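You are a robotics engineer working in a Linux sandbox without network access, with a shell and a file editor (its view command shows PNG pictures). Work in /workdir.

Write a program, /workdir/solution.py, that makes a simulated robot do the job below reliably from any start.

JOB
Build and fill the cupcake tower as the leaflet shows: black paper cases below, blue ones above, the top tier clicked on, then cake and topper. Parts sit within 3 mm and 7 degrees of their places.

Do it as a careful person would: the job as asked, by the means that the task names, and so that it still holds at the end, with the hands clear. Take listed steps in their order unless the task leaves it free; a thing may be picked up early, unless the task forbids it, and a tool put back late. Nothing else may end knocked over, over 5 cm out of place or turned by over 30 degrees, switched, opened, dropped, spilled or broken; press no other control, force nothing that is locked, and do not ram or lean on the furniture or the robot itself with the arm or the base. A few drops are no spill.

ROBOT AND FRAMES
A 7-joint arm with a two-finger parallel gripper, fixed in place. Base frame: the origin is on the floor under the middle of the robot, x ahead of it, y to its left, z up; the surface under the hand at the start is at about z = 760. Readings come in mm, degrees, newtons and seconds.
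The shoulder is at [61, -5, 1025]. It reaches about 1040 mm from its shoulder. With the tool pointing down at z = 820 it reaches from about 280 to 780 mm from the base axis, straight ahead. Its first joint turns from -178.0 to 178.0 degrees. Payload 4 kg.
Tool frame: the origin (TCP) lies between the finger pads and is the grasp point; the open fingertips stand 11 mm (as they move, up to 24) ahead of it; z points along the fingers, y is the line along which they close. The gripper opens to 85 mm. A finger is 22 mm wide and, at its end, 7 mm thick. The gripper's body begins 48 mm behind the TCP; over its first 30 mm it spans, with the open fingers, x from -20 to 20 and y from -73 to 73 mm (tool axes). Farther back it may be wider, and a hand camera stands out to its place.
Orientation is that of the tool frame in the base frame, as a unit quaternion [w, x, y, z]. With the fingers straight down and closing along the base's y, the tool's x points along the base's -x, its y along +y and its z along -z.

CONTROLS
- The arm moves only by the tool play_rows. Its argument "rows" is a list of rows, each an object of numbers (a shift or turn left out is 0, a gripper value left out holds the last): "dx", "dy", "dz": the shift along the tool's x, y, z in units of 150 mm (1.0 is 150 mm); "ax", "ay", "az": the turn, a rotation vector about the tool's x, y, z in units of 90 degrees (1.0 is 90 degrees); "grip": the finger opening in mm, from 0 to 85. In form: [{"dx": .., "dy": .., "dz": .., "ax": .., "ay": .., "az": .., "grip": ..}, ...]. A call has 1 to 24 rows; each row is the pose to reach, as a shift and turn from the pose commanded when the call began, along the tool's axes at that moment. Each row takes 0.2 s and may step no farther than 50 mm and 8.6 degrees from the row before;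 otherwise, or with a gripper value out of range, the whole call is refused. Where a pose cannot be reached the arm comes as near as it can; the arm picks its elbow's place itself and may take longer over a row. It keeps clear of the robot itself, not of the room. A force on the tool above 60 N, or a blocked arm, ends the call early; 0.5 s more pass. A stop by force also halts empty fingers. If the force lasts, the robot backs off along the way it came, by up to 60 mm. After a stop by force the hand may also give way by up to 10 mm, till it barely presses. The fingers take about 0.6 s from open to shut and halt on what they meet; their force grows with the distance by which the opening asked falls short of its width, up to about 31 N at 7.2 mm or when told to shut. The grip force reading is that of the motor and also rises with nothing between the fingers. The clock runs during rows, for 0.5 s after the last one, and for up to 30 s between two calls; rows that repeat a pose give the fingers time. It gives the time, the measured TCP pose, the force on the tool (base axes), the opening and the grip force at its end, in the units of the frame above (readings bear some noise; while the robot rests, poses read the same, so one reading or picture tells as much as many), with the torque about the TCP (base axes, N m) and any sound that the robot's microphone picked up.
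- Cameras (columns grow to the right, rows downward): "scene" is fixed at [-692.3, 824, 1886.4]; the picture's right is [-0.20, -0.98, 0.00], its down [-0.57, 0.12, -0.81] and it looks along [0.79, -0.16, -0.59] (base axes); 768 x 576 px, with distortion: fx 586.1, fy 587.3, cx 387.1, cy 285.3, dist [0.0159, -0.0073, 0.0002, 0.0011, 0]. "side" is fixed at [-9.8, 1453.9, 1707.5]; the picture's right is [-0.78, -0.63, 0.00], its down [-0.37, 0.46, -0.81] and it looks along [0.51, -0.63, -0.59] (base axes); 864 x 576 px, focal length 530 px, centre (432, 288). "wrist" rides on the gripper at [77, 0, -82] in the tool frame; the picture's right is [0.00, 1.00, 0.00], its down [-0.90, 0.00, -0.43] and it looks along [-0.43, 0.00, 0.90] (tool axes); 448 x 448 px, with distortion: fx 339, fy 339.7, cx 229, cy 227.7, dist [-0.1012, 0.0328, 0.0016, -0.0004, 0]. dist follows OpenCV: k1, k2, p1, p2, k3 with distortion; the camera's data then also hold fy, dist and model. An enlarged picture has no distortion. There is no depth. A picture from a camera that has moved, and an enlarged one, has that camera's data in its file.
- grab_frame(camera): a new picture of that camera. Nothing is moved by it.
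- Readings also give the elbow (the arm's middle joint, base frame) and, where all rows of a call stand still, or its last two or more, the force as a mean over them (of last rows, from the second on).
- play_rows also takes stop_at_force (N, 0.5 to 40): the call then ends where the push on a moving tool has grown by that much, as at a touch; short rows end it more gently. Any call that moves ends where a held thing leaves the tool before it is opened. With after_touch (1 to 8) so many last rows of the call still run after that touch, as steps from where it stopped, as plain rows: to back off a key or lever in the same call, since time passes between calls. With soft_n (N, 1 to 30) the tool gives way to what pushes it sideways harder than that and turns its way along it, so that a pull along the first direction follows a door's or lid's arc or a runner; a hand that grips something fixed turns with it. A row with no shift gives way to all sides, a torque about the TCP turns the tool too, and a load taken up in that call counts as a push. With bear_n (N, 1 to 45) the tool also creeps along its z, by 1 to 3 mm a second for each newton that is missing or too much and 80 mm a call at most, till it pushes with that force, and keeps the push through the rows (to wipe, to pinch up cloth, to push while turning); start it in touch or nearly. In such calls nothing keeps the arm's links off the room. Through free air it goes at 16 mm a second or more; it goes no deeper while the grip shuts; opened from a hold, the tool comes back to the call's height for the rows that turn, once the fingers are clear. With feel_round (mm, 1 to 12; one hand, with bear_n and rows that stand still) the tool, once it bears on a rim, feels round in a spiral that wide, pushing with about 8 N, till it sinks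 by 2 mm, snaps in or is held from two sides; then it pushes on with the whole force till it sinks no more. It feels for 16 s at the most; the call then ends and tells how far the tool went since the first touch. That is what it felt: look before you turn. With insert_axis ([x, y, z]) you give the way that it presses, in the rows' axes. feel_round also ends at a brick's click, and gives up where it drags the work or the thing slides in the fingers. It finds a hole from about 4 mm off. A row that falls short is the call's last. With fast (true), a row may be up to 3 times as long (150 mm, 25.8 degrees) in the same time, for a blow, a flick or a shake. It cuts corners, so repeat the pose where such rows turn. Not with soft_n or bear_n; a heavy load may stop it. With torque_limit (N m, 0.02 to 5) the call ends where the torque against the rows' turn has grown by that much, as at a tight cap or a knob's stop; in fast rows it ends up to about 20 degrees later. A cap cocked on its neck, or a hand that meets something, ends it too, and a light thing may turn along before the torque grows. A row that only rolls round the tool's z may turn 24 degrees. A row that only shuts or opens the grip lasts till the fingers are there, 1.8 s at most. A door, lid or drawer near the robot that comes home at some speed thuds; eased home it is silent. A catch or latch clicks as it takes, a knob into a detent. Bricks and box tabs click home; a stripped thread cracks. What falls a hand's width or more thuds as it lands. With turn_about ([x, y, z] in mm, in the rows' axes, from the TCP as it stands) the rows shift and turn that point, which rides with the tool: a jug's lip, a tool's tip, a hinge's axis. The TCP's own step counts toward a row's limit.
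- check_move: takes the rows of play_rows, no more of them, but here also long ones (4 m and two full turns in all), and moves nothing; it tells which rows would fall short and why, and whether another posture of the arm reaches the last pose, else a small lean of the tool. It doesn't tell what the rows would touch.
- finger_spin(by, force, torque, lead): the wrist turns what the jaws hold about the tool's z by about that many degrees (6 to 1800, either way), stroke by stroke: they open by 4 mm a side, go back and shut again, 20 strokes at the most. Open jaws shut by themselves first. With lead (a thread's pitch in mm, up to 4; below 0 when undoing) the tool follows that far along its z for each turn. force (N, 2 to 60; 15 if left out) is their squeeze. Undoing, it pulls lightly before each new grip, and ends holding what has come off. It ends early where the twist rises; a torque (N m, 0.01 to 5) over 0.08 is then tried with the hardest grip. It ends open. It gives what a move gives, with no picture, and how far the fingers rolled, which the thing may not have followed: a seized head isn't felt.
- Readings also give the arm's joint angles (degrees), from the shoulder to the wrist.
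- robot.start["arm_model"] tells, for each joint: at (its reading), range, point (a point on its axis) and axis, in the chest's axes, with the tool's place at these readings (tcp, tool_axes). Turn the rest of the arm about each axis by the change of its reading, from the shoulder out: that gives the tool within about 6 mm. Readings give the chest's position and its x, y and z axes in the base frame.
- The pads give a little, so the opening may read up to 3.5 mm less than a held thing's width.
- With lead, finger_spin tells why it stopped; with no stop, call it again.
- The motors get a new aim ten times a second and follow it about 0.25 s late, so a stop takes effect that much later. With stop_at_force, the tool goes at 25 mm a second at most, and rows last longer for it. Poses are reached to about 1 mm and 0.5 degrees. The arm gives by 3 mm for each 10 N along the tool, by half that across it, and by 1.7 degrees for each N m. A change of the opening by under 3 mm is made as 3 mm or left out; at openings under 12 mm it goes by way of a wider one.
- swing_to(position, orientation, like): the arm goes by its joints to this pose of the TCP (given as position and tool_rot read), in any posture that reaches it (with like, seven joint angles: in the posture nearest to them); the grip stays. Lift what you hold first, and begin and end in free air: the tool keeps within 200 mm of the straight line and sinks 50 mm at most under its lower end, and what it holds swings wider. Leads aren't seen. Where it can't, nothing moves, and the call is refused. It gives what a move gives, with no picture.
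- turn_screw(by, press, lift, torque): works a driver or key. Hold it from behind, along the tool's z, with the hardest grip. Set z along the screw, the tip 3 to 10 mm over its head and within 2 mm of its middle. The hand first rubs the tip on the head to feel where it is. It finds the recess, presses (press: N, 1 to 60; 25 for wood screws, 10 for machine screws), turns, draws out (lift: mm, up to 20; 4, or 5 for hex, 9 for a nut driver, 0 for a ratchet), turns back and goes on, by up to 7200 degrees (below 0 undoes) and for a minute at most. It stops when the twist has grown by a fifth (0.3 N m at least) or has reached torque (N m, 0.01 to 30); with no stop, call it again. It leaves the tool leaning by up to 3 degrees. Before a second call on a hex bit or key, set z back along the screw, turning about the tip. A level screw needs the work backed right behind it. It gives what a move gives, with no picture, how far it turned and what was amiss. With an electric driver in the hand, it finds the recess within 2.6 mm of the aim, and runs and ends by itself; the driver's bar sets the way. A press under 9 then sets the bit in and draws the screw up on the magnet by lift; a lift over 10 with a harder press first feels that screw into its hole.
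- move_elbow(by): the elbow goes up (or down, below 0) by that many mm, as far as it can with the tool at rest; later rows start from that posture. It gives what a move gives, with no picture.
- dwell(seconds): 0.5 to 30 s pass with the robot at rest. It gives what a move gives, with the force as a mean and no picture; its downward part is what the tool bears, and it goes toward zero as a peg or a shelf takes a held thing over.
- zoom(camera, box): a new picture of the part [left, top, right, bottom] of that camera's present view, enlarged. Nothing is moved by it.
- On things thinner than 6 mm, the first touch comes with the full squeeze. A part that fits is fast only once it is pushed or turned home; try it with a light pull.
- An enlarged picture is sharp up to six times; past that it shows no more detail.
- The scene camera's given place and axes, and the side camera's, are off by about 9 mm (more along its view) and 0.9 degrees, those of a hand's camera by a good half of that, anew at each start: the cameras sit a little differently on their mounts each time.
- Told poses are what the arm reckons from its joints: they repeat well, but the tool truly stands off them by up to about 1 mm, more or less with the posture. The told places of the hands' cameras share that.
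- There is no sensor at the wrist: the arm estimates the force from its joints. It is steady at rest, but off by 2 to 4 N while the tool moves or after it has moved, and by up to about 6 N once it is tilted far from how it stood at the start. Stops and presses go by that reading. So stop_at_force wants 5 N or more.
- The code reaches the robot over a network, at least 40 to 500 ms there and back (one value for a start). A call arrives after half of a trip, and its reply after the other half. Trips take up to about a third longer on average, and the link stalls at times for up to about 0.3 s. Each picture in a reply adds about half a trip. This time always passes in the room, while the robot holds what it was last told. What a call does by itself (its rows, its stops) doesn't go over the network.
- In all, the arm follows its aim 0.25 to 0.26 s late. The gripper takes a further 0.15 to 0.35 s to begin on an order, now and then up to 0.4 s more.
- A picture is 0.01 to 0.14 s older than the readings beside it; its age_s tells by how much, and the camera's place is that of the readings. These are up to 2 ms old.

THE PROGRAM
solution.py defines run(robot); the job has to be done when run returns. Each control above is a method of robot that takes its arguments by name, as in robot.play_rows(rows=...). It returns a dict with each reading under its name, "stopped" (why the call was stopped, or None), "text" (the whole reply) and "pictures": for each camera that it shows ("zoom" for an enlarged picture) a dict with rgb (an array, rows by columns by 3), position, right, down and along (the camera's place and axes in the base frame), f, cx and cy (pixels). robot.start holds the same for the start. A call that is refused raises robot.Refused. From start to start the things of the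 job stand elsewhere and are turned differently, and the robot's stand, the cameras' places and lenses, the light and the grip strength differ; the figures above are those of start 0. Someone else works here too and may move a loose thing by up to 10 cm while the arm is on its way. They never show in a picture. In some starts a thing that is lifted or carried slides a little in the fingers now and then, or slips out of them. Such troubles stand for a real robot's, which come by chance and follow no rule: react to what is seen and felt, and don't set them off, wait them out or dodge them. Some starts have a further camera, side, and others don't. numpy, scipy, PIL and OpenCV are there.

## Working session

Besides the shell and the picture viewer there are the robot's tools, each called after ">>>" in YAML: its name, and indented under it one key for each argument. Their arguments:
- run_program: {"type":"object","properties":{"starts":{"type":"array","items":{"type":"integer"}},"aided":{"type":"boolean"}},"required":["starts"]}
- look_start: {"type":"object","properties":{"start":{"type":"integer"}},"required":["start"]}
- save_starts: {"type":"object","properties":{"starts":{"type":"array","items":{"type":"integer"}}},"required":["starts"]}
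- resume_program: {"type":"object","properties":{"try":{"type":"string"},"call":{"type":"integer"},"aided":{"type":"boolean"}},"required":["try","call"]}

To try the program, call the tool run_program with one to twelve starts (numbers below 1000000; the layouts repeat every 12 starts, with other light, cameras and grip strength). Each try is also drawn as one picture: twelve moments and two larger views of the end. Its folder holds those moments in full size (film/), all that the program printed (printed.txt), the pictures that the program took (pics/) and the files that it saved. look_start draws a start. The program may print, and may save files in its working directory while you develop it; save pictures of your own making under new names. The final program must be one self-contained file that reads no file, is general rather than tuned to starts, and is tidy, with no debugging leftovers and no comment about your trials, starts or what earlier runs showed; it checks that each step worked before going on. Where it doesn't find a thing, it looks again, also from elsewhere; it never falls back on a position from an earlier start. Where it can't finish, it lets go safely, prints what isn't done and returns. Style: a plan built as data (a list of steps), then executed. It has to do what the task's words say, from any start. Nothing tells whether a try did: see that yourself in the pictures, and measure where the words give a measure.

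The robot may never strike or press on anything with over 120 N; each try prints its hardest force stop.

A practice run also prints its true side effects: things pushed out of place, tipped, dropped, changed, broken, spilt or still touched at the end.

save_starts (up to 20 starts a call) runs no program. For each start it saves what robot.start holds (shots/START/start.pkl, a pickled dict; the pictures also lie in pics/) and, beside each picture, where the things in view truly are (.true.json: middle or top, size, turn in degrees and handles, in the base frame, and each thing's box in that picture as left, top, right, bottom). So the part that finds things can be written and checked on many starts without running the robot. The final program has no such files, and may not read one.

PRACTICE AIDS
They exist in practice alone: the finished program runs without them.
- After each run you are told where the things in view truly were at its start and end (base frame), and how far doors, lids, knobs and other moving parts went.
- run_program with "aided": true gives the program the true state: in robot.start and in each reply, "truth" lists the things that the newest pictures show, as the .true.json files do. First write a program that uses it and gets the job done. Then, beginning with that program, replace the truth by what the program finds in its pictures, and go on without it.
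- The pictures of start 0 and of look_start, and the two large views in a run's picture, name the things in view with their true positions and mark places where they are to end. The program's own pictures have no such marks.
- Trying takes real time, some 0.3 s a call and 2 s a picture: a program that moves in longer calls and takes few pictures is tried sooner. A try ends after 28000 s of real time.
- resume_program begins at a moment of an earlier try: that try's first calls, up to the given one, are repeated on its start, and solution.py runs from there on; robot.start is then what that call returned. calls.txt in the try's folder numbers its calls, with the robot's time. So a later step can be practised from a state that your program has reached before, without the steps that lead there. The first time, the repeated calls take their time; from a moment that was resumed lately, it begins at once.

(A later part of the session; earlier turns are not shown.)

View /workdir/v/a.png

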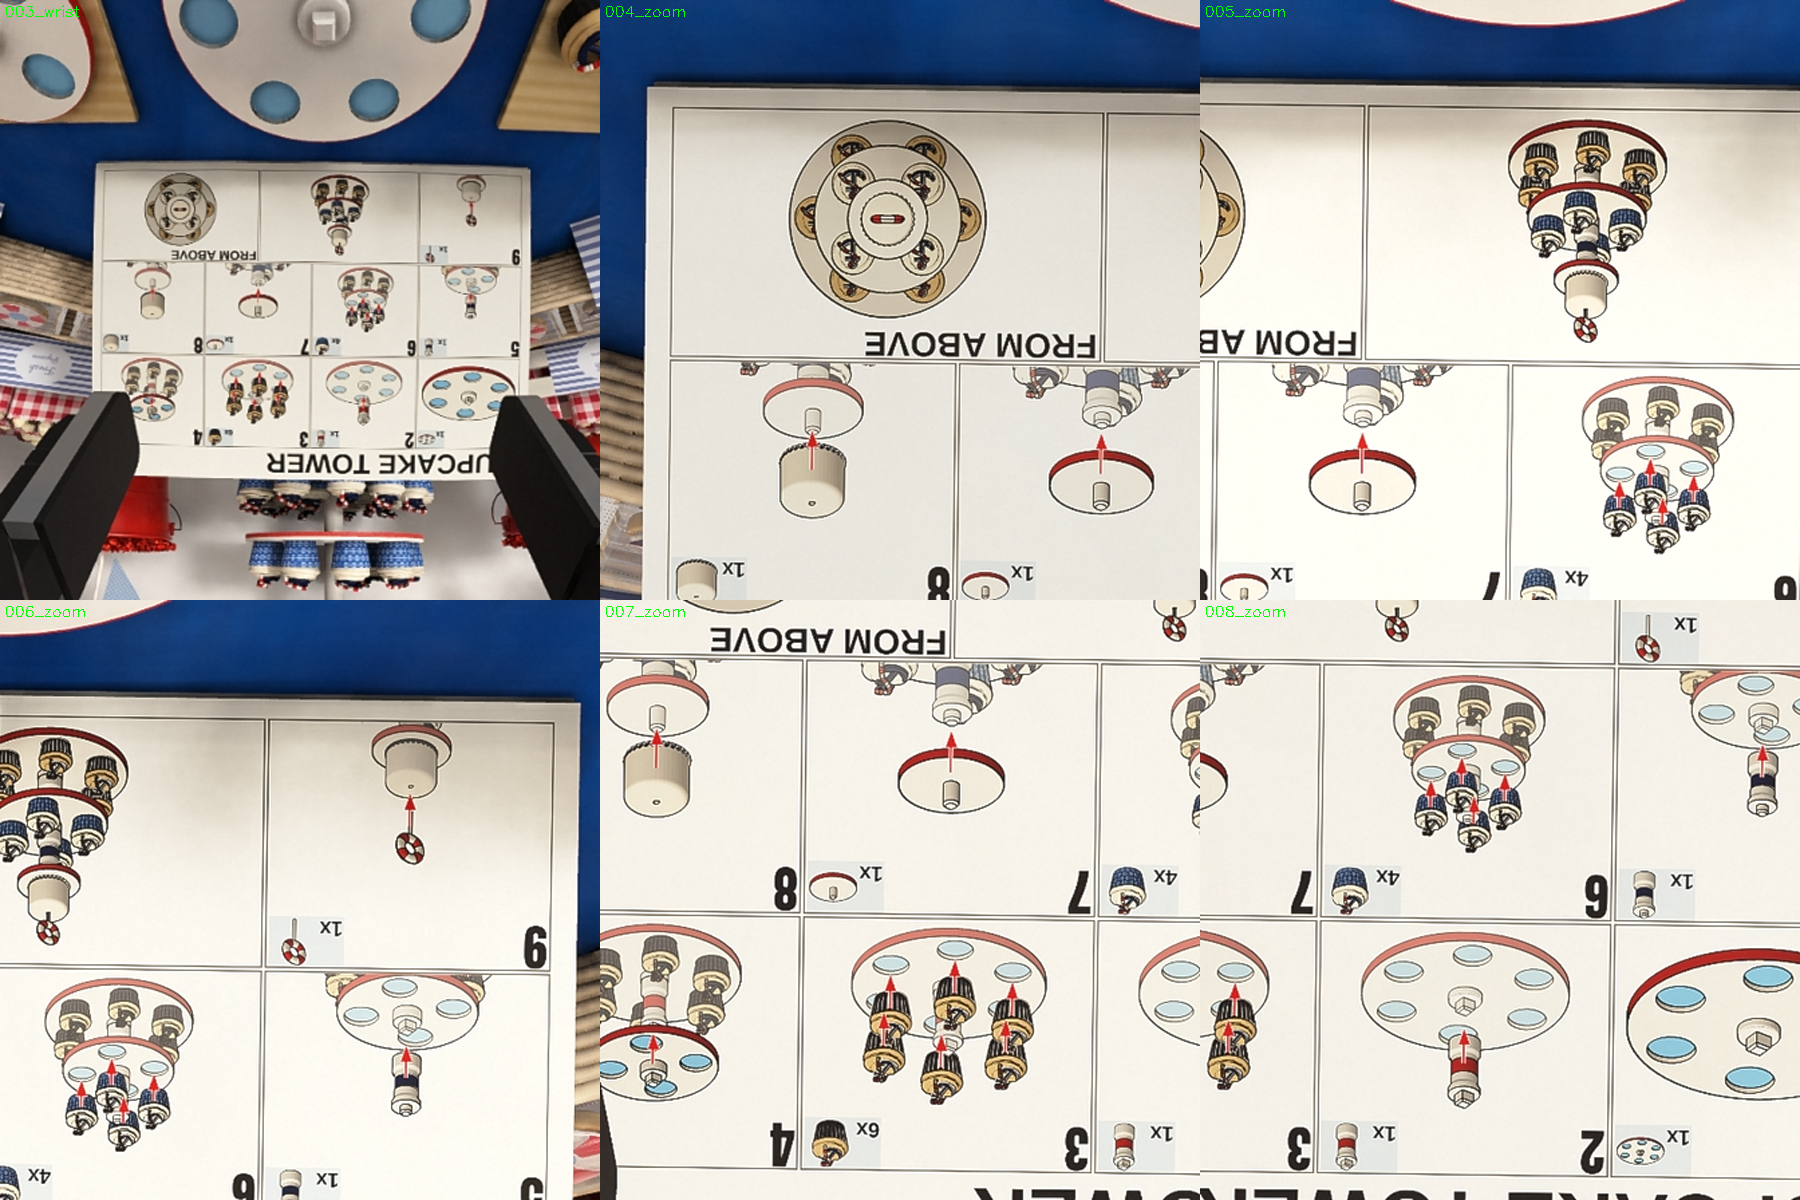

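View /workdir/v/b.png

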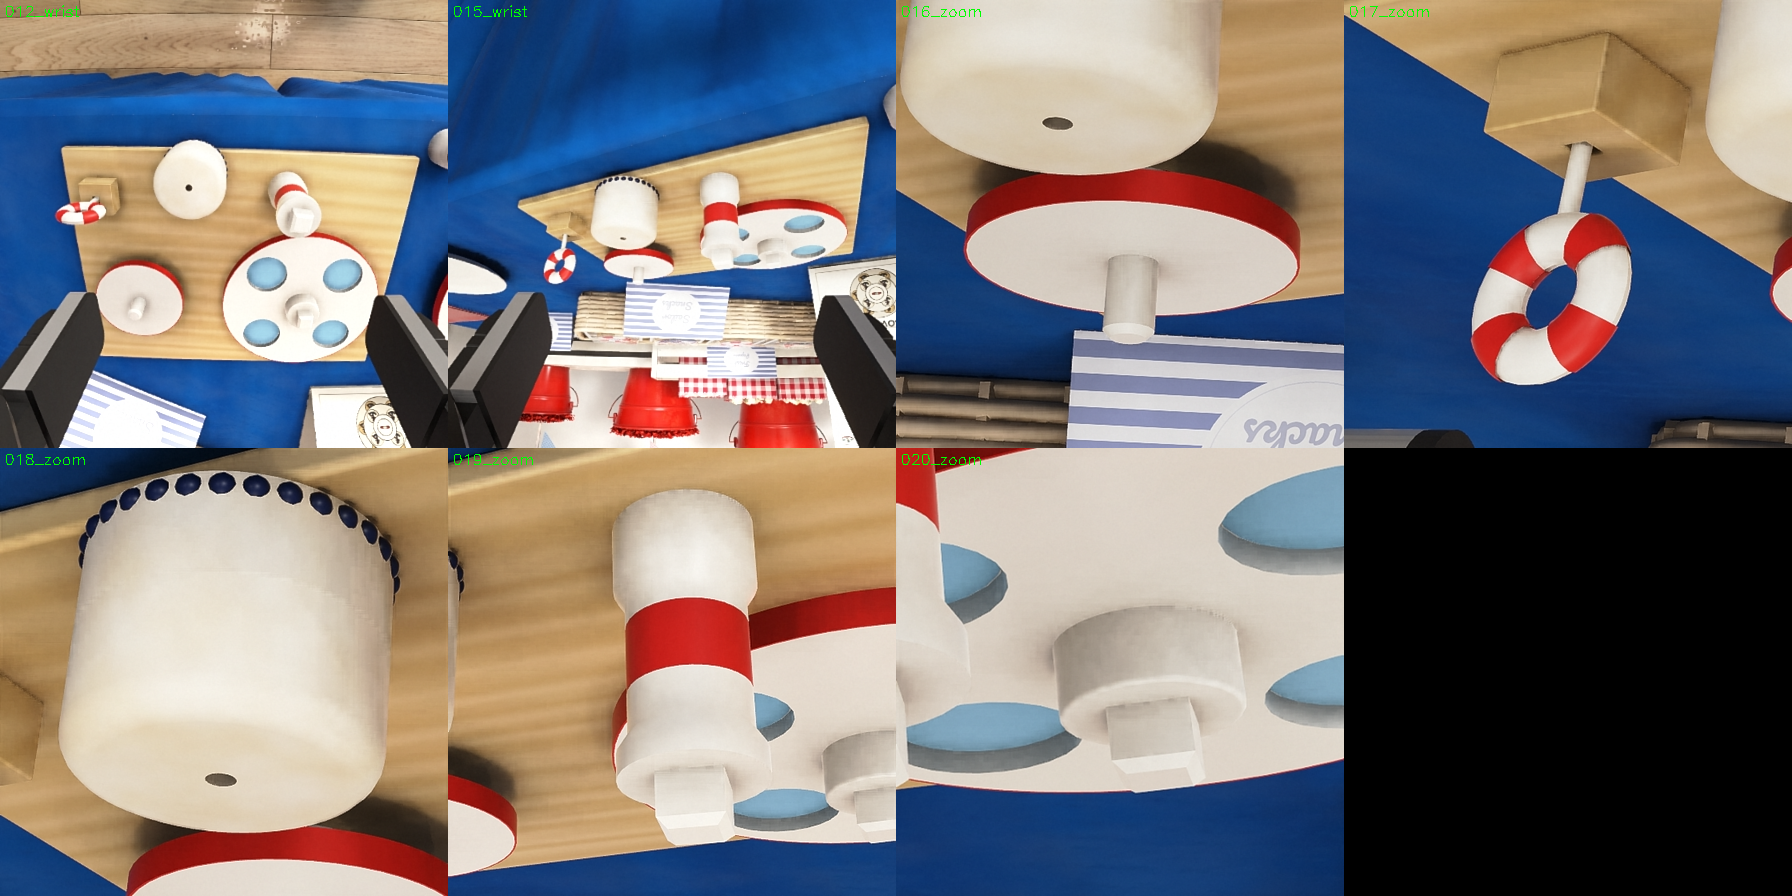

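```bash
cd /workdir; cat > explib.py <<'EOF'
import numpy as np, cv2, pickle
from scipy.spatial.transform import Rotation as Rot
def q2R(q): return Rot.from_quat([q[1],q[2],q[3],q[0]]).as_matrix()
def down(yaw,tilt=0.0):
    """tool pointing down; camera looks toward azimuth yaw; tilt raises the fingers toward that azimuth"""
    return Rot.from_euler('z',yaw,degrees=True).as_matrix()@Rot.from_euler('y',180-tilt,degrees=True).as_matrix()
LOG=[]
def P(*a): 
    open('log.txt','a').write(' '.join(str(x) for x in a)+'\n')
class Arm:
    def __init__(s,robot):
        s.r=robot; s.set(robot.start); s.n=0
    def set(s,r):
        s.last=r; s.p=np.array(r['position'],float); s.R=q2R(r['tool_rot']); return r
    def show(s,tag=''):
        r=s.last; P(tag,r['clock'],r['position'],r['stopped'],'j',r['joint angles'],'F',r['ft_force'],'o',r['opening'],r['grip_force'],[l for l in r['text'].split('\n') if l.split(':')[0] not in ('clock','position','tool_rot','ft_force','ft_torque','opening','grip_force','joint angles','elbow','chest position','chest axes') and not l.startswith('joints allow')])
    def go(s,p,R=None,grip=None,step=40,hold=0,**kw):
        p=np.array(p,float); R=s.R if R is None else R
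        while True:
            d=s.R.T@(p-s.p); rv=Rot.from_matrix(s.R.T@R).as_rotvec(degrees=True)
            n=max(1,int(np.ceil(max(np.linalg.norm(d)/step,np.linalg.norm(rv)/8))))
            m=min(n,24-hold); rows=[]
            for i in list(range(1,m+1))+[m]*hold:
                a=d*i/n/150; b=rv*i/n/90
                row=dict(dx=a[0],dy=a[1],dz=a[2],ax=b[0],ay=b[1],az=b[2])
                if grip is not None: row['grip']=grip
                rows.append({k:float(v) for k,v in row.items()})
            r=s.set(s.r.play_rows(rows=rows,**kw)); s.show('go %s'%np.round(p,1))
            if r['stopped'] or m==n or 'out of reach' in r['text']: return r
    def grip(s,w):
        s.set(s.r.play_rows(rows=[{'grip':float(w)}]*3)); s.show('grip %.1f'%w)
    def cam_at(s,target,dist,yaw,tilt):
        R=down(yaw,tilt); al=R@np.array([-.43,0,.903])
        return s.go(np.array(target)-al*dist-R@np.array([77,0,-82.]),R)
    def keep(s,r,tag):
        pic=list(r['pictures'].values())[0]
        LOG.append(dict(tag=tag,pic=pic,state={k:v for k,v in s.last.items() if k not in('pictures','truth')},truth=r.get('truth')))
    def full(s,tag='full'):
        s.keep(s.r.zoom(camera='wrist',box=[0,0,448,448]),tag)
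    def zoom_at(s,P_,half,tag='',camera='wrist'):
        if camera=='wrist':
            c=s.R.T@(np.array(P_,float)-s.p)-[77,0,-82]
            x,y,z=c[1],c@[-.903,0,-.43],c@[-.43,0,.903]
            k=1-.1012*(x*x+y*y)/z/z
            u,v=229+339*x/z*k,227.7+339*y/z*k; h=half*339/z; W=H=448
        else:
            c=s.r.start['pictures'][camera]; d=np.array(P_,float)-c['position']; z=d@c['along']
            u,v=c['cx']+c['f']*(d@c['right'])/z,c['cy']+c['f']*(d@c['down'])/z; h=half*c['f']/z; H,W=c['rgb'].shape[:2]
        try: s.keep(s.r.zoom(camera=camera,box=[int(max(0,u-h)),int(max(0,v-h)),int(min(W,u+h)),int(min(H,v+h))]),tag)
        except Exception as e: P('zoom refused',tag,e)
    def save(s): pickle.dump(LOG,open('log.pkl','wb'))
EOF
cat explib.py > solution.py; cat >> solution.py <<'EOF'
def run(robot):
    a=Arm(robot)
    B=[424,473,780]
    a.zoom_at(a.p+[0,0,90],150,'hand','scene'); a.zoom_at(a.p+[0,0,90],150,'hand','side')
    a.set(robot.move_elbow(by=200)); a.show('elbow')
    for yaw,tilt,d in ((0,0,330),(-45,0,260),(-90,0,330),(-135,0,260),(-180,0,330),(-225,0,260),(-270,0,330),(-270,20,330),(-225,-20,330),(-135,-20,330),(-45,-20,330),(-45,20,330)):
        a.cam_at(B,d,yaw,tilt); a.zoom_at(B,115,'bottom')
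        if tilt==20: a.zoom_at([424,473,795],30,'hub')
        if tilt==0 and yaw in(-45,-90,-135,-180): a.zoom_at(a.p+[0,0,60],130,'hand','scene'); a.zoom_at(a.p+[0,0,60],130,'hand','side')
    a.full()
    C=[196,523,793]
    for yaw,tilt,d in ((-45,30,260),(-45,-25,230),(0,0,220),(0,25,260)):
        a.cam_at(C,d,yaw,tilt); a.zoom_at(C,36,'van'); a.zoom_at([166,596,793],36,'choc')
    a.go([400,400,1000],down(-45))
    for yaw,tilt,d in ((-45,30,330),(-45,0,280),(-90,0,280),(-135,-20,300)):
        a.cam_at([570,200,790],d,yaw,tilt)
        for tag,Q,h in (('top',[683,178,790],55),('topper',[654,94,804],45),('cake',[583,139,791],42),('red',[537,206,806],48),('mid',[605,307,787],88),('blue',[409,278,795],48)):
            a.zoom_at(Q,h,tag)
    a.save()
EOF
```

```text
(no output)
```

>>> run_program:
  starts: [0]

```text
start 0: the program ran to its end; ended at 60 s after 79 calls; force stops 0; side effects: none; picture: runs/004_start0/film.png
truly, at the start (base frame, mm): bottom tier middle [424.0, 473.0, 784.0], turned -43.0 degrees; mini chocolate cupcake middle [163.0, 811.0, 793.0], turned -79.0 degrees; mini chocolate cupcake middle [272.0, 705.0, 793.0], turned -42.0 degrees; mini chocolate cupcake middle [119.0, 661.0, 793.0], turned -17.0 degrees; mini chocolate cupcake middle [297.0, 603.0, 793.0], turned 36.0 degrees; mini chocolate cupcake middle [26.0, 704.0, 793.0], turned 47.0 degrees; mini chocolate cupcake middle [166.0, 596.0, 793.0], turned -34.0 degrees; mini vanilla cupcake middle [217.0, 758.0, 793.0], turned -67.0 degrees; mini vanilla cupcake middle [110.0, 756.0, 793.0], turned -30.0 degrees; mini vanilla cupcake middle [219.0, 650.0, 793.0], turned -63.0 degrees; mini vanilla cupcake middle [196.0, 523.0, 793.0], turned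 65.0 degrees; red banded pillar middle [537.0, 206.0, 806.0], turned 37.0 degrees; blue banded pillar middle [409.0, 278.0, 795.0], turned 32.0 degrees; middle tier middle [605.0, 307.0, 787.0], turned -46.0 degrees; little iced cake middle [583.0, 139.0, 791.0], turned 9.0 degrees; life ring topper middle [654.0, 94.0, 804.0], turned -46.0 degrees
truly, at the end (base frame, mm): bottom tier middle [424.0, 473.0, 784.0], turned -43.0 degrees; mini chocolate cupcake middle [163.0, 811.0, 793.0], turned -79.0 degrees; mini chocolate cupcake middle [272.0, 705.0, 793.0], turned -42.0 degrees; mini chocolate cupcake middle [119.0, 661.0, 793.0], turned -17.0 degrees; mini chocolate cupcake middle [297.0, 603.0, 793.0], turned 36.0 degrees; mini chocolate cupcake middle [26.0, 704.0, 793.0], turned 47.0 degrees; mini chocolate cupcake middle [166.0, 596.0, 793.0], turned -34.0 degrees; mini vanilla cupcake middle [217.0, 758.0, 793.0], turned -67.0 degrees; mini vanilla cupcake middle [110.0, 756.0, 793.0], turned -30.0 degrees; mini vanilla cupcake middle [219.0, 650.0, 793.0], turned -63.0 degrees; mini vanilla cupcake middle [196.0, 523.0, 793.0], turned 65.0 degrees; red banded pillar middle [537.0, 206.0, 806.0], turned 37.0 degrees; blue banded pillar middle [409.0, 278.0, 795.0], turned 32.0 degrees; middle tier middle [605.0, 307.0, 787.0], turned -46.0 degrees; little iced cake middle [583.0, 139.0, 791.0], turned 9.0 degrees; life ring topper middle [654.0, 94.0, 804.0], turned -46.0 degrees
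```

```bash
cd /workdir; cut -c1-200 runs/004_start0/log.txt; cat > lg.py <<'EOF'
import pickle,sys,cv2,numpy as np
def mont(ims,n,w,out,labels=None):
    o=[]
    for i,m in enumerate(ims):
        s=w/max(m.shape[:2]); m=cv2.resize(m,None,fx=s,fy=s,interpolation=cv2.INTER_CUBIC if s>1 else cv2.INTER_AREA)
        if labels: cv2.putText(m,str(labels[i]),(4,16),0,.5,(0,255,0),1)
        o.append(m)
    H=max(m.shape[0] for m in o)
    o=[cv2.copyMakeBorder(m,0,H-m.shape[0],0,w-m.shape[1],0) for m in o]
    while len(o)%n: o.append(o[0]*0)
    cv2.imwrite(out,np.vstack([np.hstack(o[i:i+n]) for i in range(0,len(o),n)])[:,:,::-1])
if __name__=='__main__':
    L=pickle.load(open(sys.argv[1],'rb')); tags=sys.argv[5:]
    S=[(i,l) for i,l in enumerate(L) if l['tag'] in tags]
    mont([np.ascontiguousarray(l['pic']['rgb']) for i,l in S],int(sys.argv[3]),int(sys.argv[4]),sys.argv[2],[f"{i} {l['tag']}" for i,l in S])
EOF
python3 lg.py runs/004_start0/log.pkl v/a.png 4 450 hand; python3 lg.py runs/004_start0/log.pkl v/b.png 4 400 van choc
```

```text
elbow 2.1 [482.7, 249.2, 1040.6] None j [26.6, 25.8, -6.1, 74.3, 2.7, 80.1, 147.5] F [-0.3, 0.2, -0.5] o 85.1 0.2 ['out of reach, approached as far as the arm can: row 1']
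go [359.1 473.  996. ] 4.2 [359.0, 472.8, 995.2] None j [53.4, 37.1, -8.6, 63.6, 5.4, 79.8, 118.8] F [-3.5, 2.1, -1.2] o 85.1 0.1 []
go [399.4 497.6 932.8] 6.4 [399.6, 498.5, 933.9] None j [56.6, 44.9, 2.5, 59.8, -2.1, 75.1, 80.4] F [-1.3, 0.7, -1.3] o 85.1 0.1 []
go [424.  537.9 996. ] 9.2 [423.9, 537.1, 995.5] None j [58.7, 52.9, 10.9, 32.3, -8.6, 95.3, 37.4] F [-0.9, 1.8, -2.0] o 85.1 0.0 []
go [448.6 497.6 932.8] 11.9 [449.1, 498.0, 933.1] None j [59.7, 50.5, 20.5, 50.2, -15.8, 81.6, 1.1] F [-2.1, 2.6, -0.9] o 85.1 0.1 []
go [488.9 473.  996. ] 14.6 [488.3, 473.4, 995.6] None j [56.1, 51.0, 28.0, 38.6, -21.6, 93.5, -38.8] F [-0.6, 1.6, -1.6] o 85.1 0.2 []
go [448.6 448.4 932.8] 17.3 [448.8, 448.5, 933.5] None j [66.3, 47.0, 38.4, 63.0, -27.6, 78.5, -77.1] F [-2.9, 1.1, 0.7] o 85.1 0.0 []
go [424.  408.1 996. ] 19.5 [424.0, 407.9, 995.8] None j [73.0, 40.1, 50.0, 68.9, -29.7, 83.4, -117.1] F [-1.0, 2.6, -1.5] o 85.1 0.1 []
go [424.  338.1 960.8] 21.0 [423.4, 338.6, 961.6] None j [63.0, 26.7, 44.2, 99.0, -42.9, 60.5, -91.6] F [-2.0, 0.5, -1.8] o 85.1 0.1 []
go [ 414.9  482.1 1005.2] 23.9 [415.7, 481.2, 1004.9] None j [77.9, 50.3, 42.9, 46.5, -11.6, 92.7, -92.5] F [0.3, 1.3, -1.9] o 85.1 0.0 []
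go [ 414.9  463.9 1005.2] 27.2 [414.5, 464.8, 1005.2] None j [65.0, 26.0, 16.6, 84.7, -6.6, 50.1, -3.0] F [-2.9, 1.8, -1.8] o 85.1 0.0 []
go [ 433.1  463.9 1005.2] 30.6 [433.6, 463.1, 1005.1] None j [35.2, 43.1, -13.0, 54.7, -11.2, 83.5, 91.3] F [-2.4, 2.2, -1.3] o 85.1 0.0 []
go [328.6 568.4 960.8] 32.7 [328.7, 568.2, 961.4] None j [74.2, 57.6, 4.3, 31.9, 14.5, 99.1, 64.7] F [-1.4, 2.8, -2.0] o 85.1 0.1 []
go [120.7 598.3 907.9] 35.5 [120.0, 599.3, 908.0] None j [94.5, 70.0, 5.6, 18.4, 15.8, 113.3, 47.0] F [-1.5, 1.4, -1.2] o 85.1 0.0 []
go [219.5 499.5 916.2] 38.5 [218.8, 499.3, 917.1] None j [44.8, 33.9, -20.9, 93.5, -16.6, 48.0, 83.5] F [-1.3, 1.6, -1.7] o 85.1 0.0 []
go [178.4 523.  909.7] 41.1 [179.5, 522.5, 909.2] None j [66.5, 39.0, -18.8, 78.7, 13.1, 64.5, 93.3] F [-0.4, 1.1, -0.8] o 85.1 0.1 []
go [ 99.9 523.  916.8] 43.2 [99.9, 523.8, 917.8] None j [94.6, 38.5, -8.4, 81.7, 31.8, 68.9, 64.2] F [-1.5, 1.8, -2.8] o 85.1 0.0 []
go [ 400.  400. 1000.] 46.2 [399.6, 401.2, 1000.4] None j [48.0, 31.5, -2.9, 72.1, 1.6, 76.3, 84.3] F [-0.9, 3.6, -1.8] o 85.1 0.0 []
go [453.9 316.1 944.6] 47.9 [454.2, 315.1, 945.1] None j [60.8, 34.6, 7.6, 85.8, 27.7, 67.6, 68.6] F [-1.9, 0.3, -3.0] o 85.1 0.0 []
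go [539.3 230.7 960.8] 51.1 [538.9, 231.1, 961.0] None j [23.6, 34.1, -3.4, 75.1, 1.8, 71.0, 107.7] F [-1.4, 2.5, -1.6] o 85.1 0.0 []
go [570.  243.4 960.8] 54.7 [570.6, 243.7, 960.1] None j [29.6, 38.6, 8.2, 67.0, -5.3, 74.8, 68.5] F [-1.6, 1.3, -2.5] o 85.1 0.1 []
go [558.9 188.9 985.3] 58.4 [558.0, 187.9, 986.2] None j [25.7, 21.8, 15.2, 95.0, -21.8, 48.6, 44.9] F [-3.1, 0.9, -0.6] o 85.1 0.0 []
```

View /workdir/v/a.png

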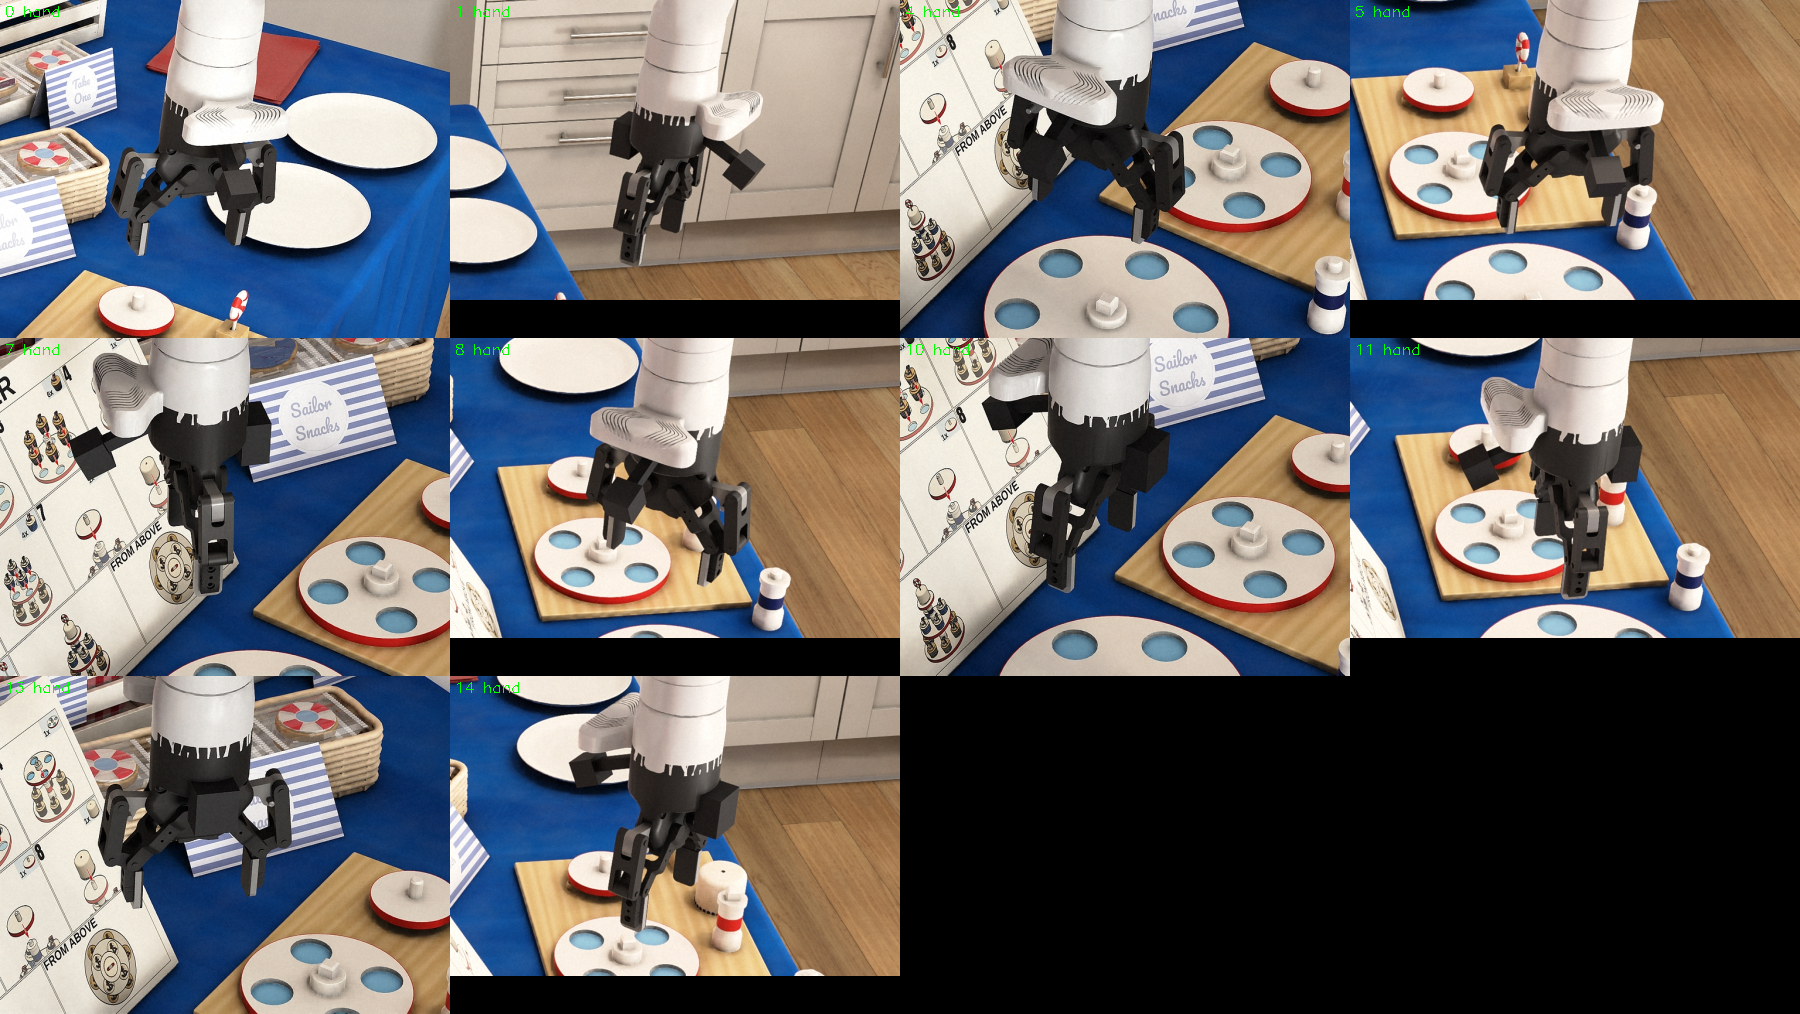

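View /workdir/v/b.png

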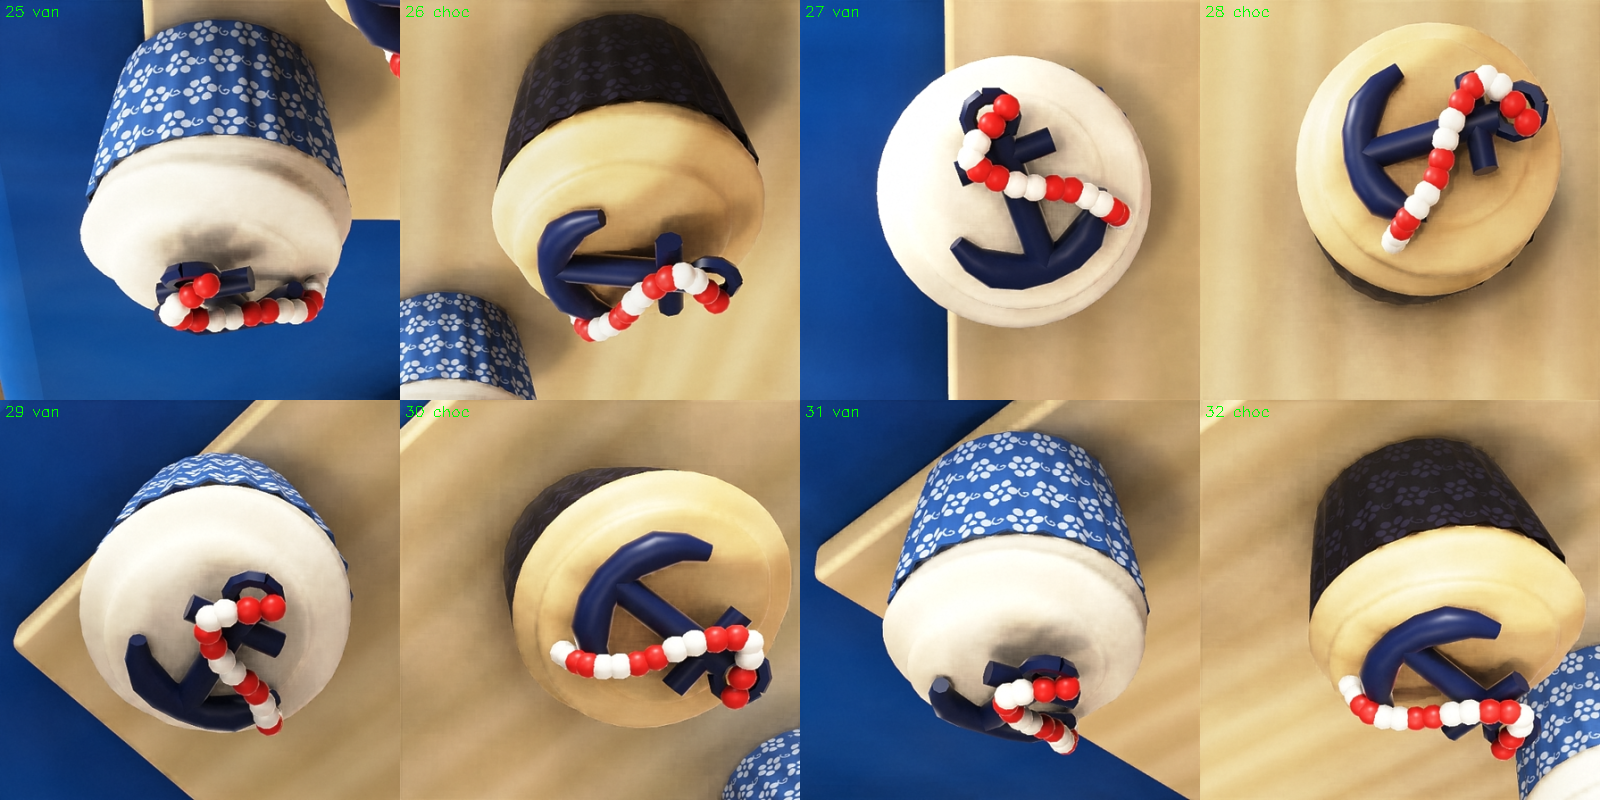

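```bash
cd /workdir; python3 lg.py runs/004_start0/log.pkl v/a.png 6 300 top topper cake red mid blue hub
cat explib.py > solution.py; cat >> solution.py <<'EOF'
def run(robot):
    a=Arm(robot)
    T=[t for t in robot.start['truth'] if t['tilt']>45][0]
    P(T); C=np.array(T['centre'],float)
    a.set(robot.move_elbow(by=200)); a.show('elbow')
    az=np.degrees(np.arctan2(C[1],C[0]-60))
    for yaw,tilt,d in ((-60,0,260),(-45,35,330),(-45,0,260),(-135,-30,280),(-180,-60,330),(-225,-30,280),(-270,15,300),(-315,35,330)):
        a.cam_at(C,d,az+yaw,tilt); a.zoom_at(C,48,'lying')
    a.save()
EOF
```

```text
(no output)
```

View /workdir/v/a.png

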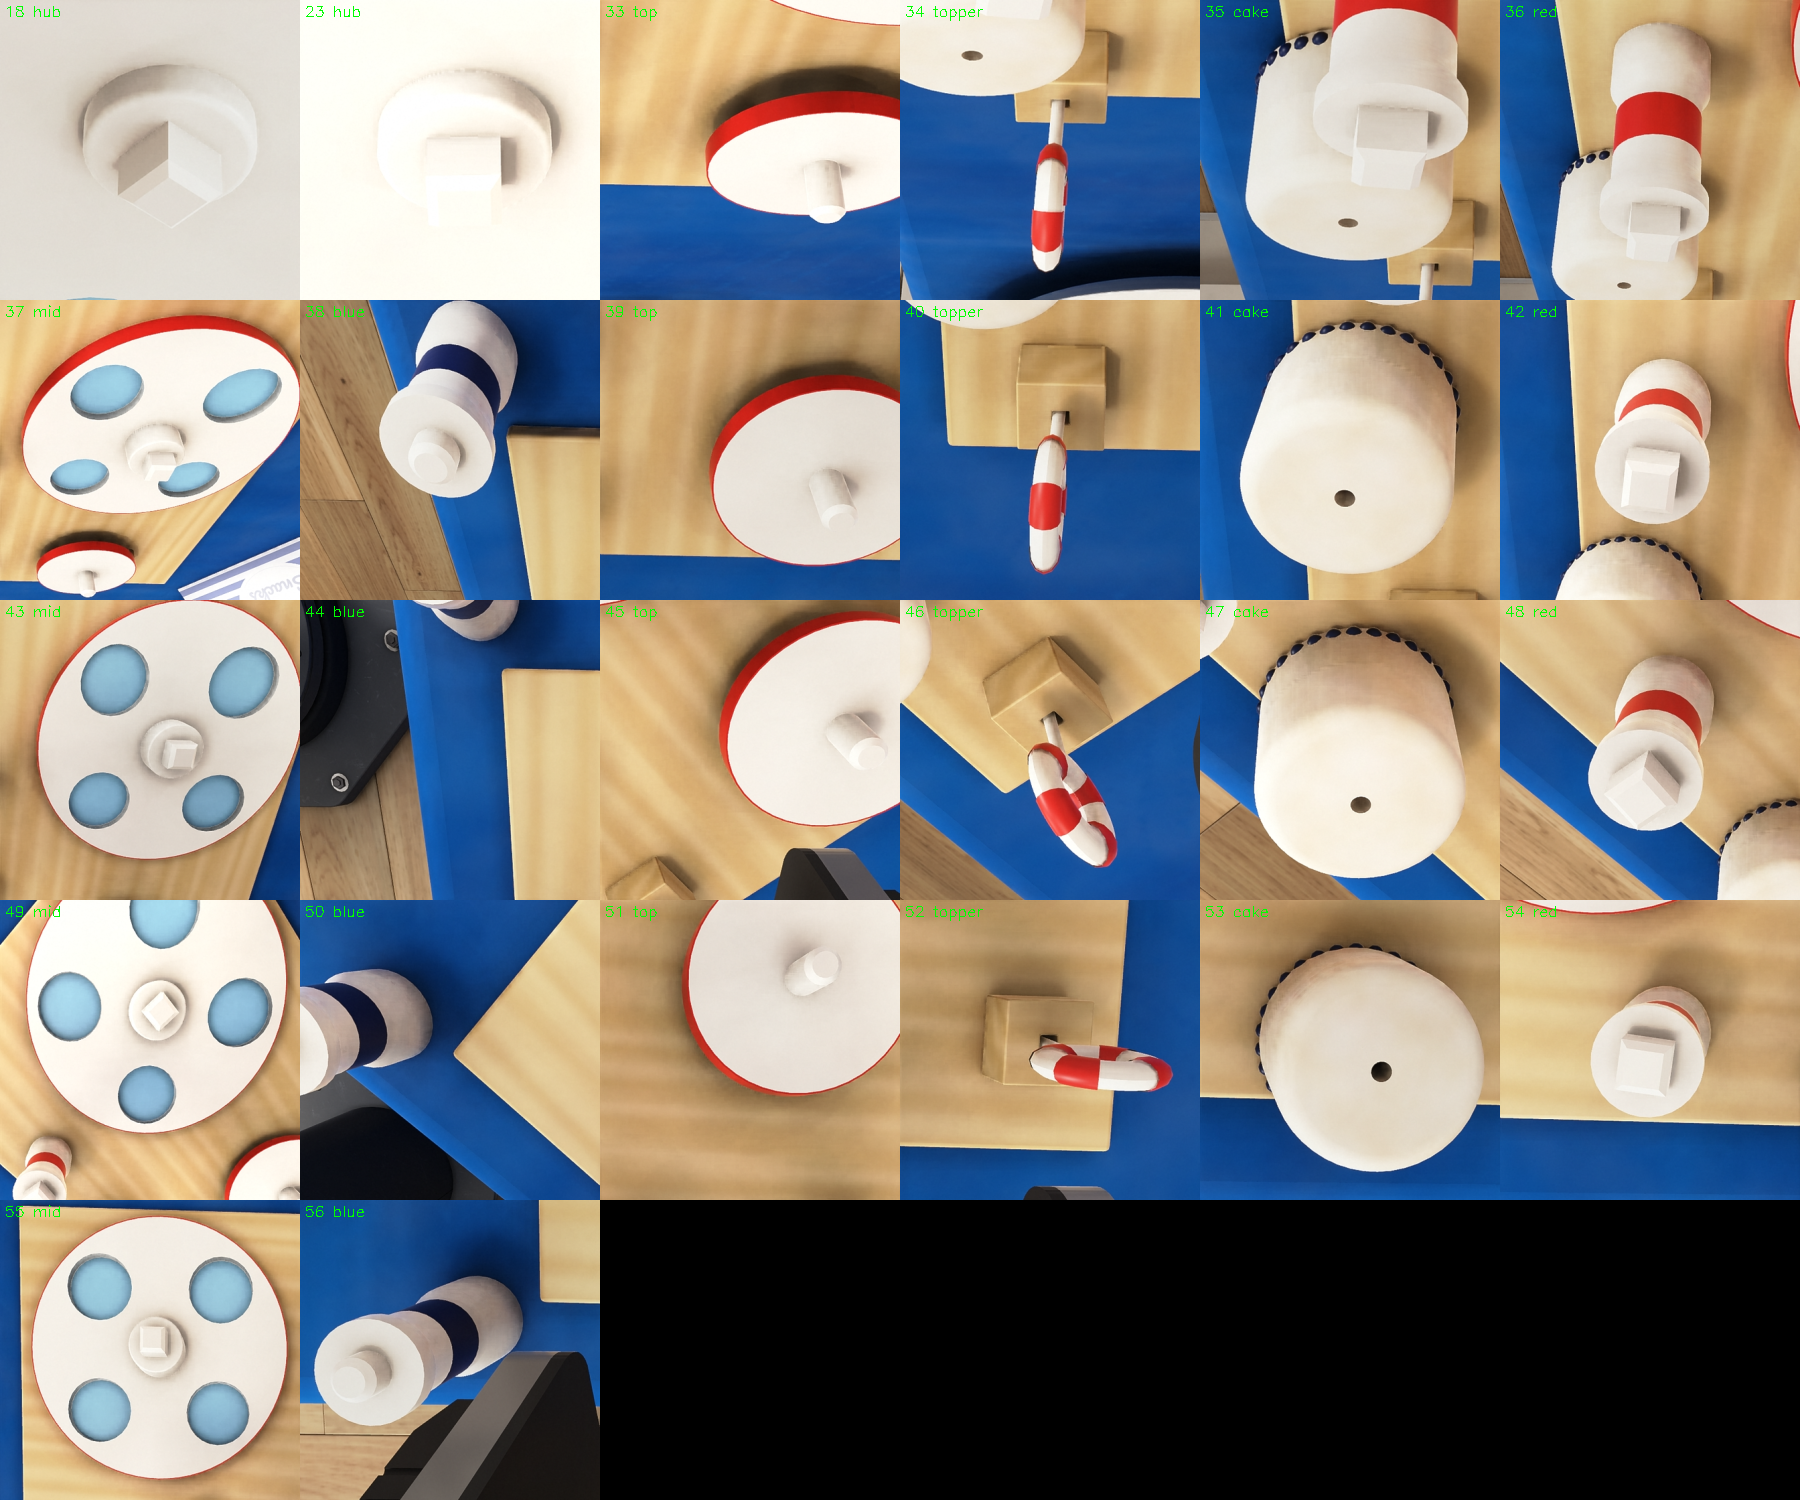

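>>> run_program:
  starts: [8,11]
  aided: true

```text
start 8: the program ran to its end; ended at 25 s after 17 calls; force stops 0; side effects: none; picture: runs/005_start8/film.png
truly, at the start (base frame, mm): bottom tier middle [444.0, 476.0, 784.0], turned -47.0 degrees; mini chocolate cupcake middle [192.0, 785.0, 793.0], turned -80.0 degrees; mini chocolate cupcake middle [300.0, 678.0, 793.0], turned -43.0 degrees; mini chocolate cupcake middle [184.0, 667.0, 793.0], turned -110.0 degrees; mini chocolate cupcake middle [298.0, 557.0, 793.0], turned 45.0 degrees; mini chocolate cupcake middle [65.0, 687.0, 793.0], turned 47.0 degrees; mini chocolate cupcake middle [140.0, 564.0, 793.0], turned -72.0 degrees; mini vanilla cupcake middle [246.0, 731.0, 793.0], turned -68.0 degrees; mini vanilla cupcake middle [138.0, 731.0, 793.0], turned -31.0 degrees; mini vanilla cupcake middle [246.0, 624.0, 793.0], turned -64.0 degrees; mini vanilla cupcake middle [246.0, 516.0, 793.0], turned -27.0 degrees; red banded pillar middle [566.0, 144.0, 806.0], turned -87.0 degrees; blue banded pillar middle [757.0, 61.0, 776.0], turned -134.0 degrees; middle tier middle [599.0, 295.0, 787.0], turned -45.0 degrees; little iced cake middle [648.0, 155.0, 791.0], turned 134.0 degrees; life ring topper middle [650.0, 83.0, 804.0], turned -45.0 degrees
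truly, at the end (base frame, mm): bottom tier middle [444.0, 476.0, 784.0], turned -47.0 degrees; mini chocolate cupcake middle [192.0, 785.0, 793.0], turned -80.0 degrees; mini chocolate cupcake middle [300.0, 678.0, 793.0], turned -43.0 degrees; mini chocolate cupcake middle [184.0, 667.0, 793.0], turned -110.0 degrees; mini chocolate cupcake middle [298.0, 557.0, 793.0], turned 45.0 degrees; mini chocolate cupcake middle [65.0, 687.0, 793.0], turned 47.0 degrees; mini chocolate cupcake middle [140.0, 564.0, 793.0], turned -72.0 degrees; mini vanilla cupcake middle [246.0, 731.0, 793.0], turned -68.0 degrees; mini vanilla cupcake middle [138.0, 731.0, 793.0], turned -31.0 degrees; mini vanilla cupcake middle [246.0, 624.0, 793.0], turned -64.0 degrees; mini vanilla cupcake middle [246.0, 516.0, 793.0], turned -27.0 degrees; red banded pillar middle [566.0, 144.0, 806.0], turned -87.0 degrees; blue banded pillar middle [757.0, 61.0, 776.0], turned -134.0 degrees; middle tier middle [599.0, 295.0, 787.0], turned -45.0 degrees; little iced cake middle [648.0, 155.0, 791.0], turned 134.0 degrees; life ring topper middle [650.0, 83.0, 804.0], turned -45.0 degrees

start 11: the program ran to its end; ended at 28 s after 17 calls; force stops 0; side effects: none; picture: runs/005_start11/film.png
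truly, at the start (base frame, mm): bottom tier middle [492.0, 429.0, 784.0], turned -43.0 degrees; mini chocolate cupcake middle [227.0, 750.0, 793.0], turned -80.0 degrees; mini chocolate cupcake middle [335.0, 642.0, 793.0], turned -43.0 degrees; mini chocolate cupcake middle [227.0, 642.0, 793.0], turned -76.0 degrees; mini chocolate cupcake middle [165.0, 565.0, 793.0], turned 39.0 degrees; mini chocolate cupcake middle [100.0, 603.0, 793.0], turned 114.0 degrees; mini chocolate cupcake middle [224.0, 479.0, 793.0], turned 30.0 degrees; mini vanilla cupcake middle [298.0, 448.0, 793.0], turned -50.0 degrees; mini vanilla cupcake middle [174.0, 696.0, 793.0], turned -31.0 degrees; mini vanilla cupcake middle [281.0, 588.0, 793.0], turned -64.0 degrees; mini vanilla cupcake middle [336.0, 519.0, 793.0], turned 171.0 degrees; red banded pillar middle [461.0, 260.0, 776.0], turned -132.0 degrees; blue banded pillar middle [577.0, 120.0, 804.0], turned 175.0 degrees; middle tier middle [652.0, 255.0, 787.0], turned -43.0 degrees; little iced cake middle [676.0, 114.0, 791.0], turned -43.0 degrees; life ring topper middle [712.0, 45.0, 804.0], turned -43.0 degrees
truly, at the end (base frame, mm): bottom tier middle [492.0, 429.0, 784.0], turned -43.0 degrees; mini chocolate cupcake middle [227.0, 750.0, 793.0], turned -80.0 degrees; mini chocolate cupcake middle [335.0, 642.0, 793.0], turned -43.0 degrees; mini chocolate cupcake middle [227.0, 642.0, 793.0], turned -76.0 degrees; mini chocolate cupcake middle [165.0, 565.0, 793.0], turned 39.0 degrees; mini chocolate cupcake middle [100.0, 603.0, 793.0], turned 114.0 degrees; mini chocolate cupcake middle [224.0, 479.0, 793.0], turned 30.0 degrees; mini vanilla cupcake middle [298.0, 448.0, 793.0], turned -50.0 degrees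; mini vanilla cupcake middle [174.0, 696.0, 793.0], turned -31.0 degrees; mini vanilla cupcake middle [281.0, 588.0, 793.0], turned -64.0 degrees; mini vanilla cupcake middle [336.0, 519.0, 793.0], turned 171.0 degrees; red banded pillar middle [461.0, 260.0, 776.0], turned -132.0 degrees; blue banded pillar middle [577.0, 120.0, 804.0], turned 175.0 degrees; middle tier middle [652.0, 255.0, 787.0], turned -43.0 degrees; little iced cake middle [676.0, 114.0, 791.0], turned -43.0 degrees; life ring topper middle [712.0, 45.0, 804.0], turned -43.0 degrees
```

```bash
cd /workdir; cut -c1-220 runs/005_start8/log.txt runs/005_start11/log.txt; python3 -c "
from lg import *
L=pickle.load(open('runs/005_start8/log.pkl','rb'))+pickle.load(open('runs/005_start11/log.pkl','rb'))
mont([np.ascontiguousarray(l['pic']['rgb']) for l in L],6,300,'v/a.png',list(range(len(L))))"
```

```text
{'name': 'blue banded pillar', 'centre': [757.0, 61.0, 776.0], 'size': [32.0, 32.0, 71.0], 'yaw': -134.0, 'tilt': 90, 'foot_top_z': [756.0, 796.0]}
elbow 0.9 [473.6, 266.6, 1059.2] None j [22.1, 26.5, -17.8, 70.9, 7.9, 83.7, 141.1] F [-0.1, 0.0, 0.2] o 85.1 0.0 ['out of reach, approached as far as the arm can: row 1']
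go [737.   89.5 928.8] 3.4 [737.0, 89.5, 929.2] None j [6.6, 61.7, -3.7, 25.9, 3.1, 92.7, 116.6] F [0.7, 0.3, 0.7] o 85.1 0.2 []
go [621.4 174.8 915.7] 6.3 [621.1, 174.7, 912.8] None j [43.3, 38.7, 15.0, 89.0, 33.9, 46.8, 85.5] F [3.8, 0.9, 0.6] o 85.1 0.1 []
go [730.3  83.4 928.8] 8.5 [730.2, 83.1, 929.3] None j [3.9, 59.8, -13.3, 31.0, 11.6, 89.9, 129.4] F [0.8, 0.9, -1.5] o 85.1 0.0 []
go [726.3  24.4 945.7] 12.7 [726.2, 24.9, 946.6] None j [-16.1, 43.3, -13.0, 69.8, -20.4, 52.7, 68.1] F [-0.6, 0.8, -0.4] o 85.1 0.0 []
go [603.   47.5 940.2] 15.7 [603.4, 47.5, 940.7] None j [-37.8, 45.4, -61.7, 135.7, -31.0, -56.0, 50.2] F [1.5, -1.2, -0.1] o 85.1 0.1 []
go [720.4  91.7 945.7] 19.0 [720.0, 90.7, 946.3] None j [-4.9, 53.2, -54.3, 69.4, -107.2, -76.7, 86.1] F [2.3, 0.4, 0.1] o 85.1 0.1 []
go [765.6 -37.7 945. ] 21.6 [758.2, -21.1, 945.2] None j [-7.2, 72.1, -61.2, 4.4, -130.0, -105.5, 101.0] F [0.7, 1.0, 0.5] o 85.1 0.1 ['out of reach, approached as far as the arm can: row 8 (row 8: joint 4 at its end (1 
go [643.2 -74.6 915.7] 25.0 [644.0, -74.5, 915.3] None j [-58.3, 60.0, -71.5, 86.4, -145.4, -47.6, 42.6] F [1.3, 1.3, 1.3] o 85.1 0.1 []
{'name': 'red banded pillar', 'centre': [461.0, 260.0, 776.0], 'size': [32.0, 32.0, 74.0], 'yaw': -132.0, 'tilt': 90, 'foot_top_z': [754.0, 799.0]}
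elbow 1.1 [469.4, 275.5, 1012.0] None j [24.1, 27.7, -15.7, 77.7, 7.5, 75.5, 140.1] F [0.0, 0.0, -0.1] o 85.1 0.0 ['out of reach, approached as far as the arm can: row 1']
go [430.  275.8 928.8] 2.8 [430.2, 275.5, 928.5] None j [29.8, 27.6, -10.1, 93.6, 5.8, 59.2, 111.2] F [0.3, 1.5, -1.1] o 85.1 0.0 []
go [287.8 296.9 915.7] 5.5 [287.4, 297.9, 916.5] None j [88.3, 20.4, 9.9, 122.1, 44.5, 48.1, 55.1] F [-1.9, -0.2, -0.7] o 85.1 0.1 []
go [427.  267.3 928.8] 8.7 [427.2, 267.1, 928.8] None j [20.3, 28.4, -23.0, 94.6, 12.4, 59.5, 120.9] F [0.6, 1.3, -2.6] o 85.1 0.1 []
go [451.  213.2 945.7] 12.8 [450.8, 212.7, 945.7] None j [-4.9, 19.5, -18.5, 113.4, -33.7, 40.4, 90.4] F [1.0, 1.0, 0.0] o 85.1 0.0 []
go [331.3 175.9 940.2] 15.9 [390.2, 194.0, 942.9] None j [-31.7, 11.4, -42.6, 144.8, -109.3, 23.4, 152.4] F [1.2, 1.0, 2.0] o 85.1 0.0 ['out of reach, approached as far as the arm can: row 4 (row 4: joint 4 at its end (1
go [414.2 270.  945.7] 19.6 [398.8, 219.7, 944.2] None j [38.0, 4.4, 5.5, 143.1, -176.2, 8.1, 175.9] F [0.8, 0.9, -0.2] o 85.1 0.1 ['out of reach, approached as far as the arm can: row 4 (row 4: joint 4, 5, 7 at its end 
go [514.9 176.8 945. ] 23.9 [514.6, 176.1, 945.1] None j [-6.8, 36.7, -32.8, 82.1, -175.4, -69.1, 100.3] F [1.5, 0.8, -0.2] o 85.1 0.0 []
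go [424.1  86.8 915.7] 26.8 [423.7, 87.8, 915.2] None j [-61.3, 39.8, -68.8, 121.1, -175.7, -33.9, 75.1] F [0.7, 3.1, 1.5] o 85.1 0.1 []
```

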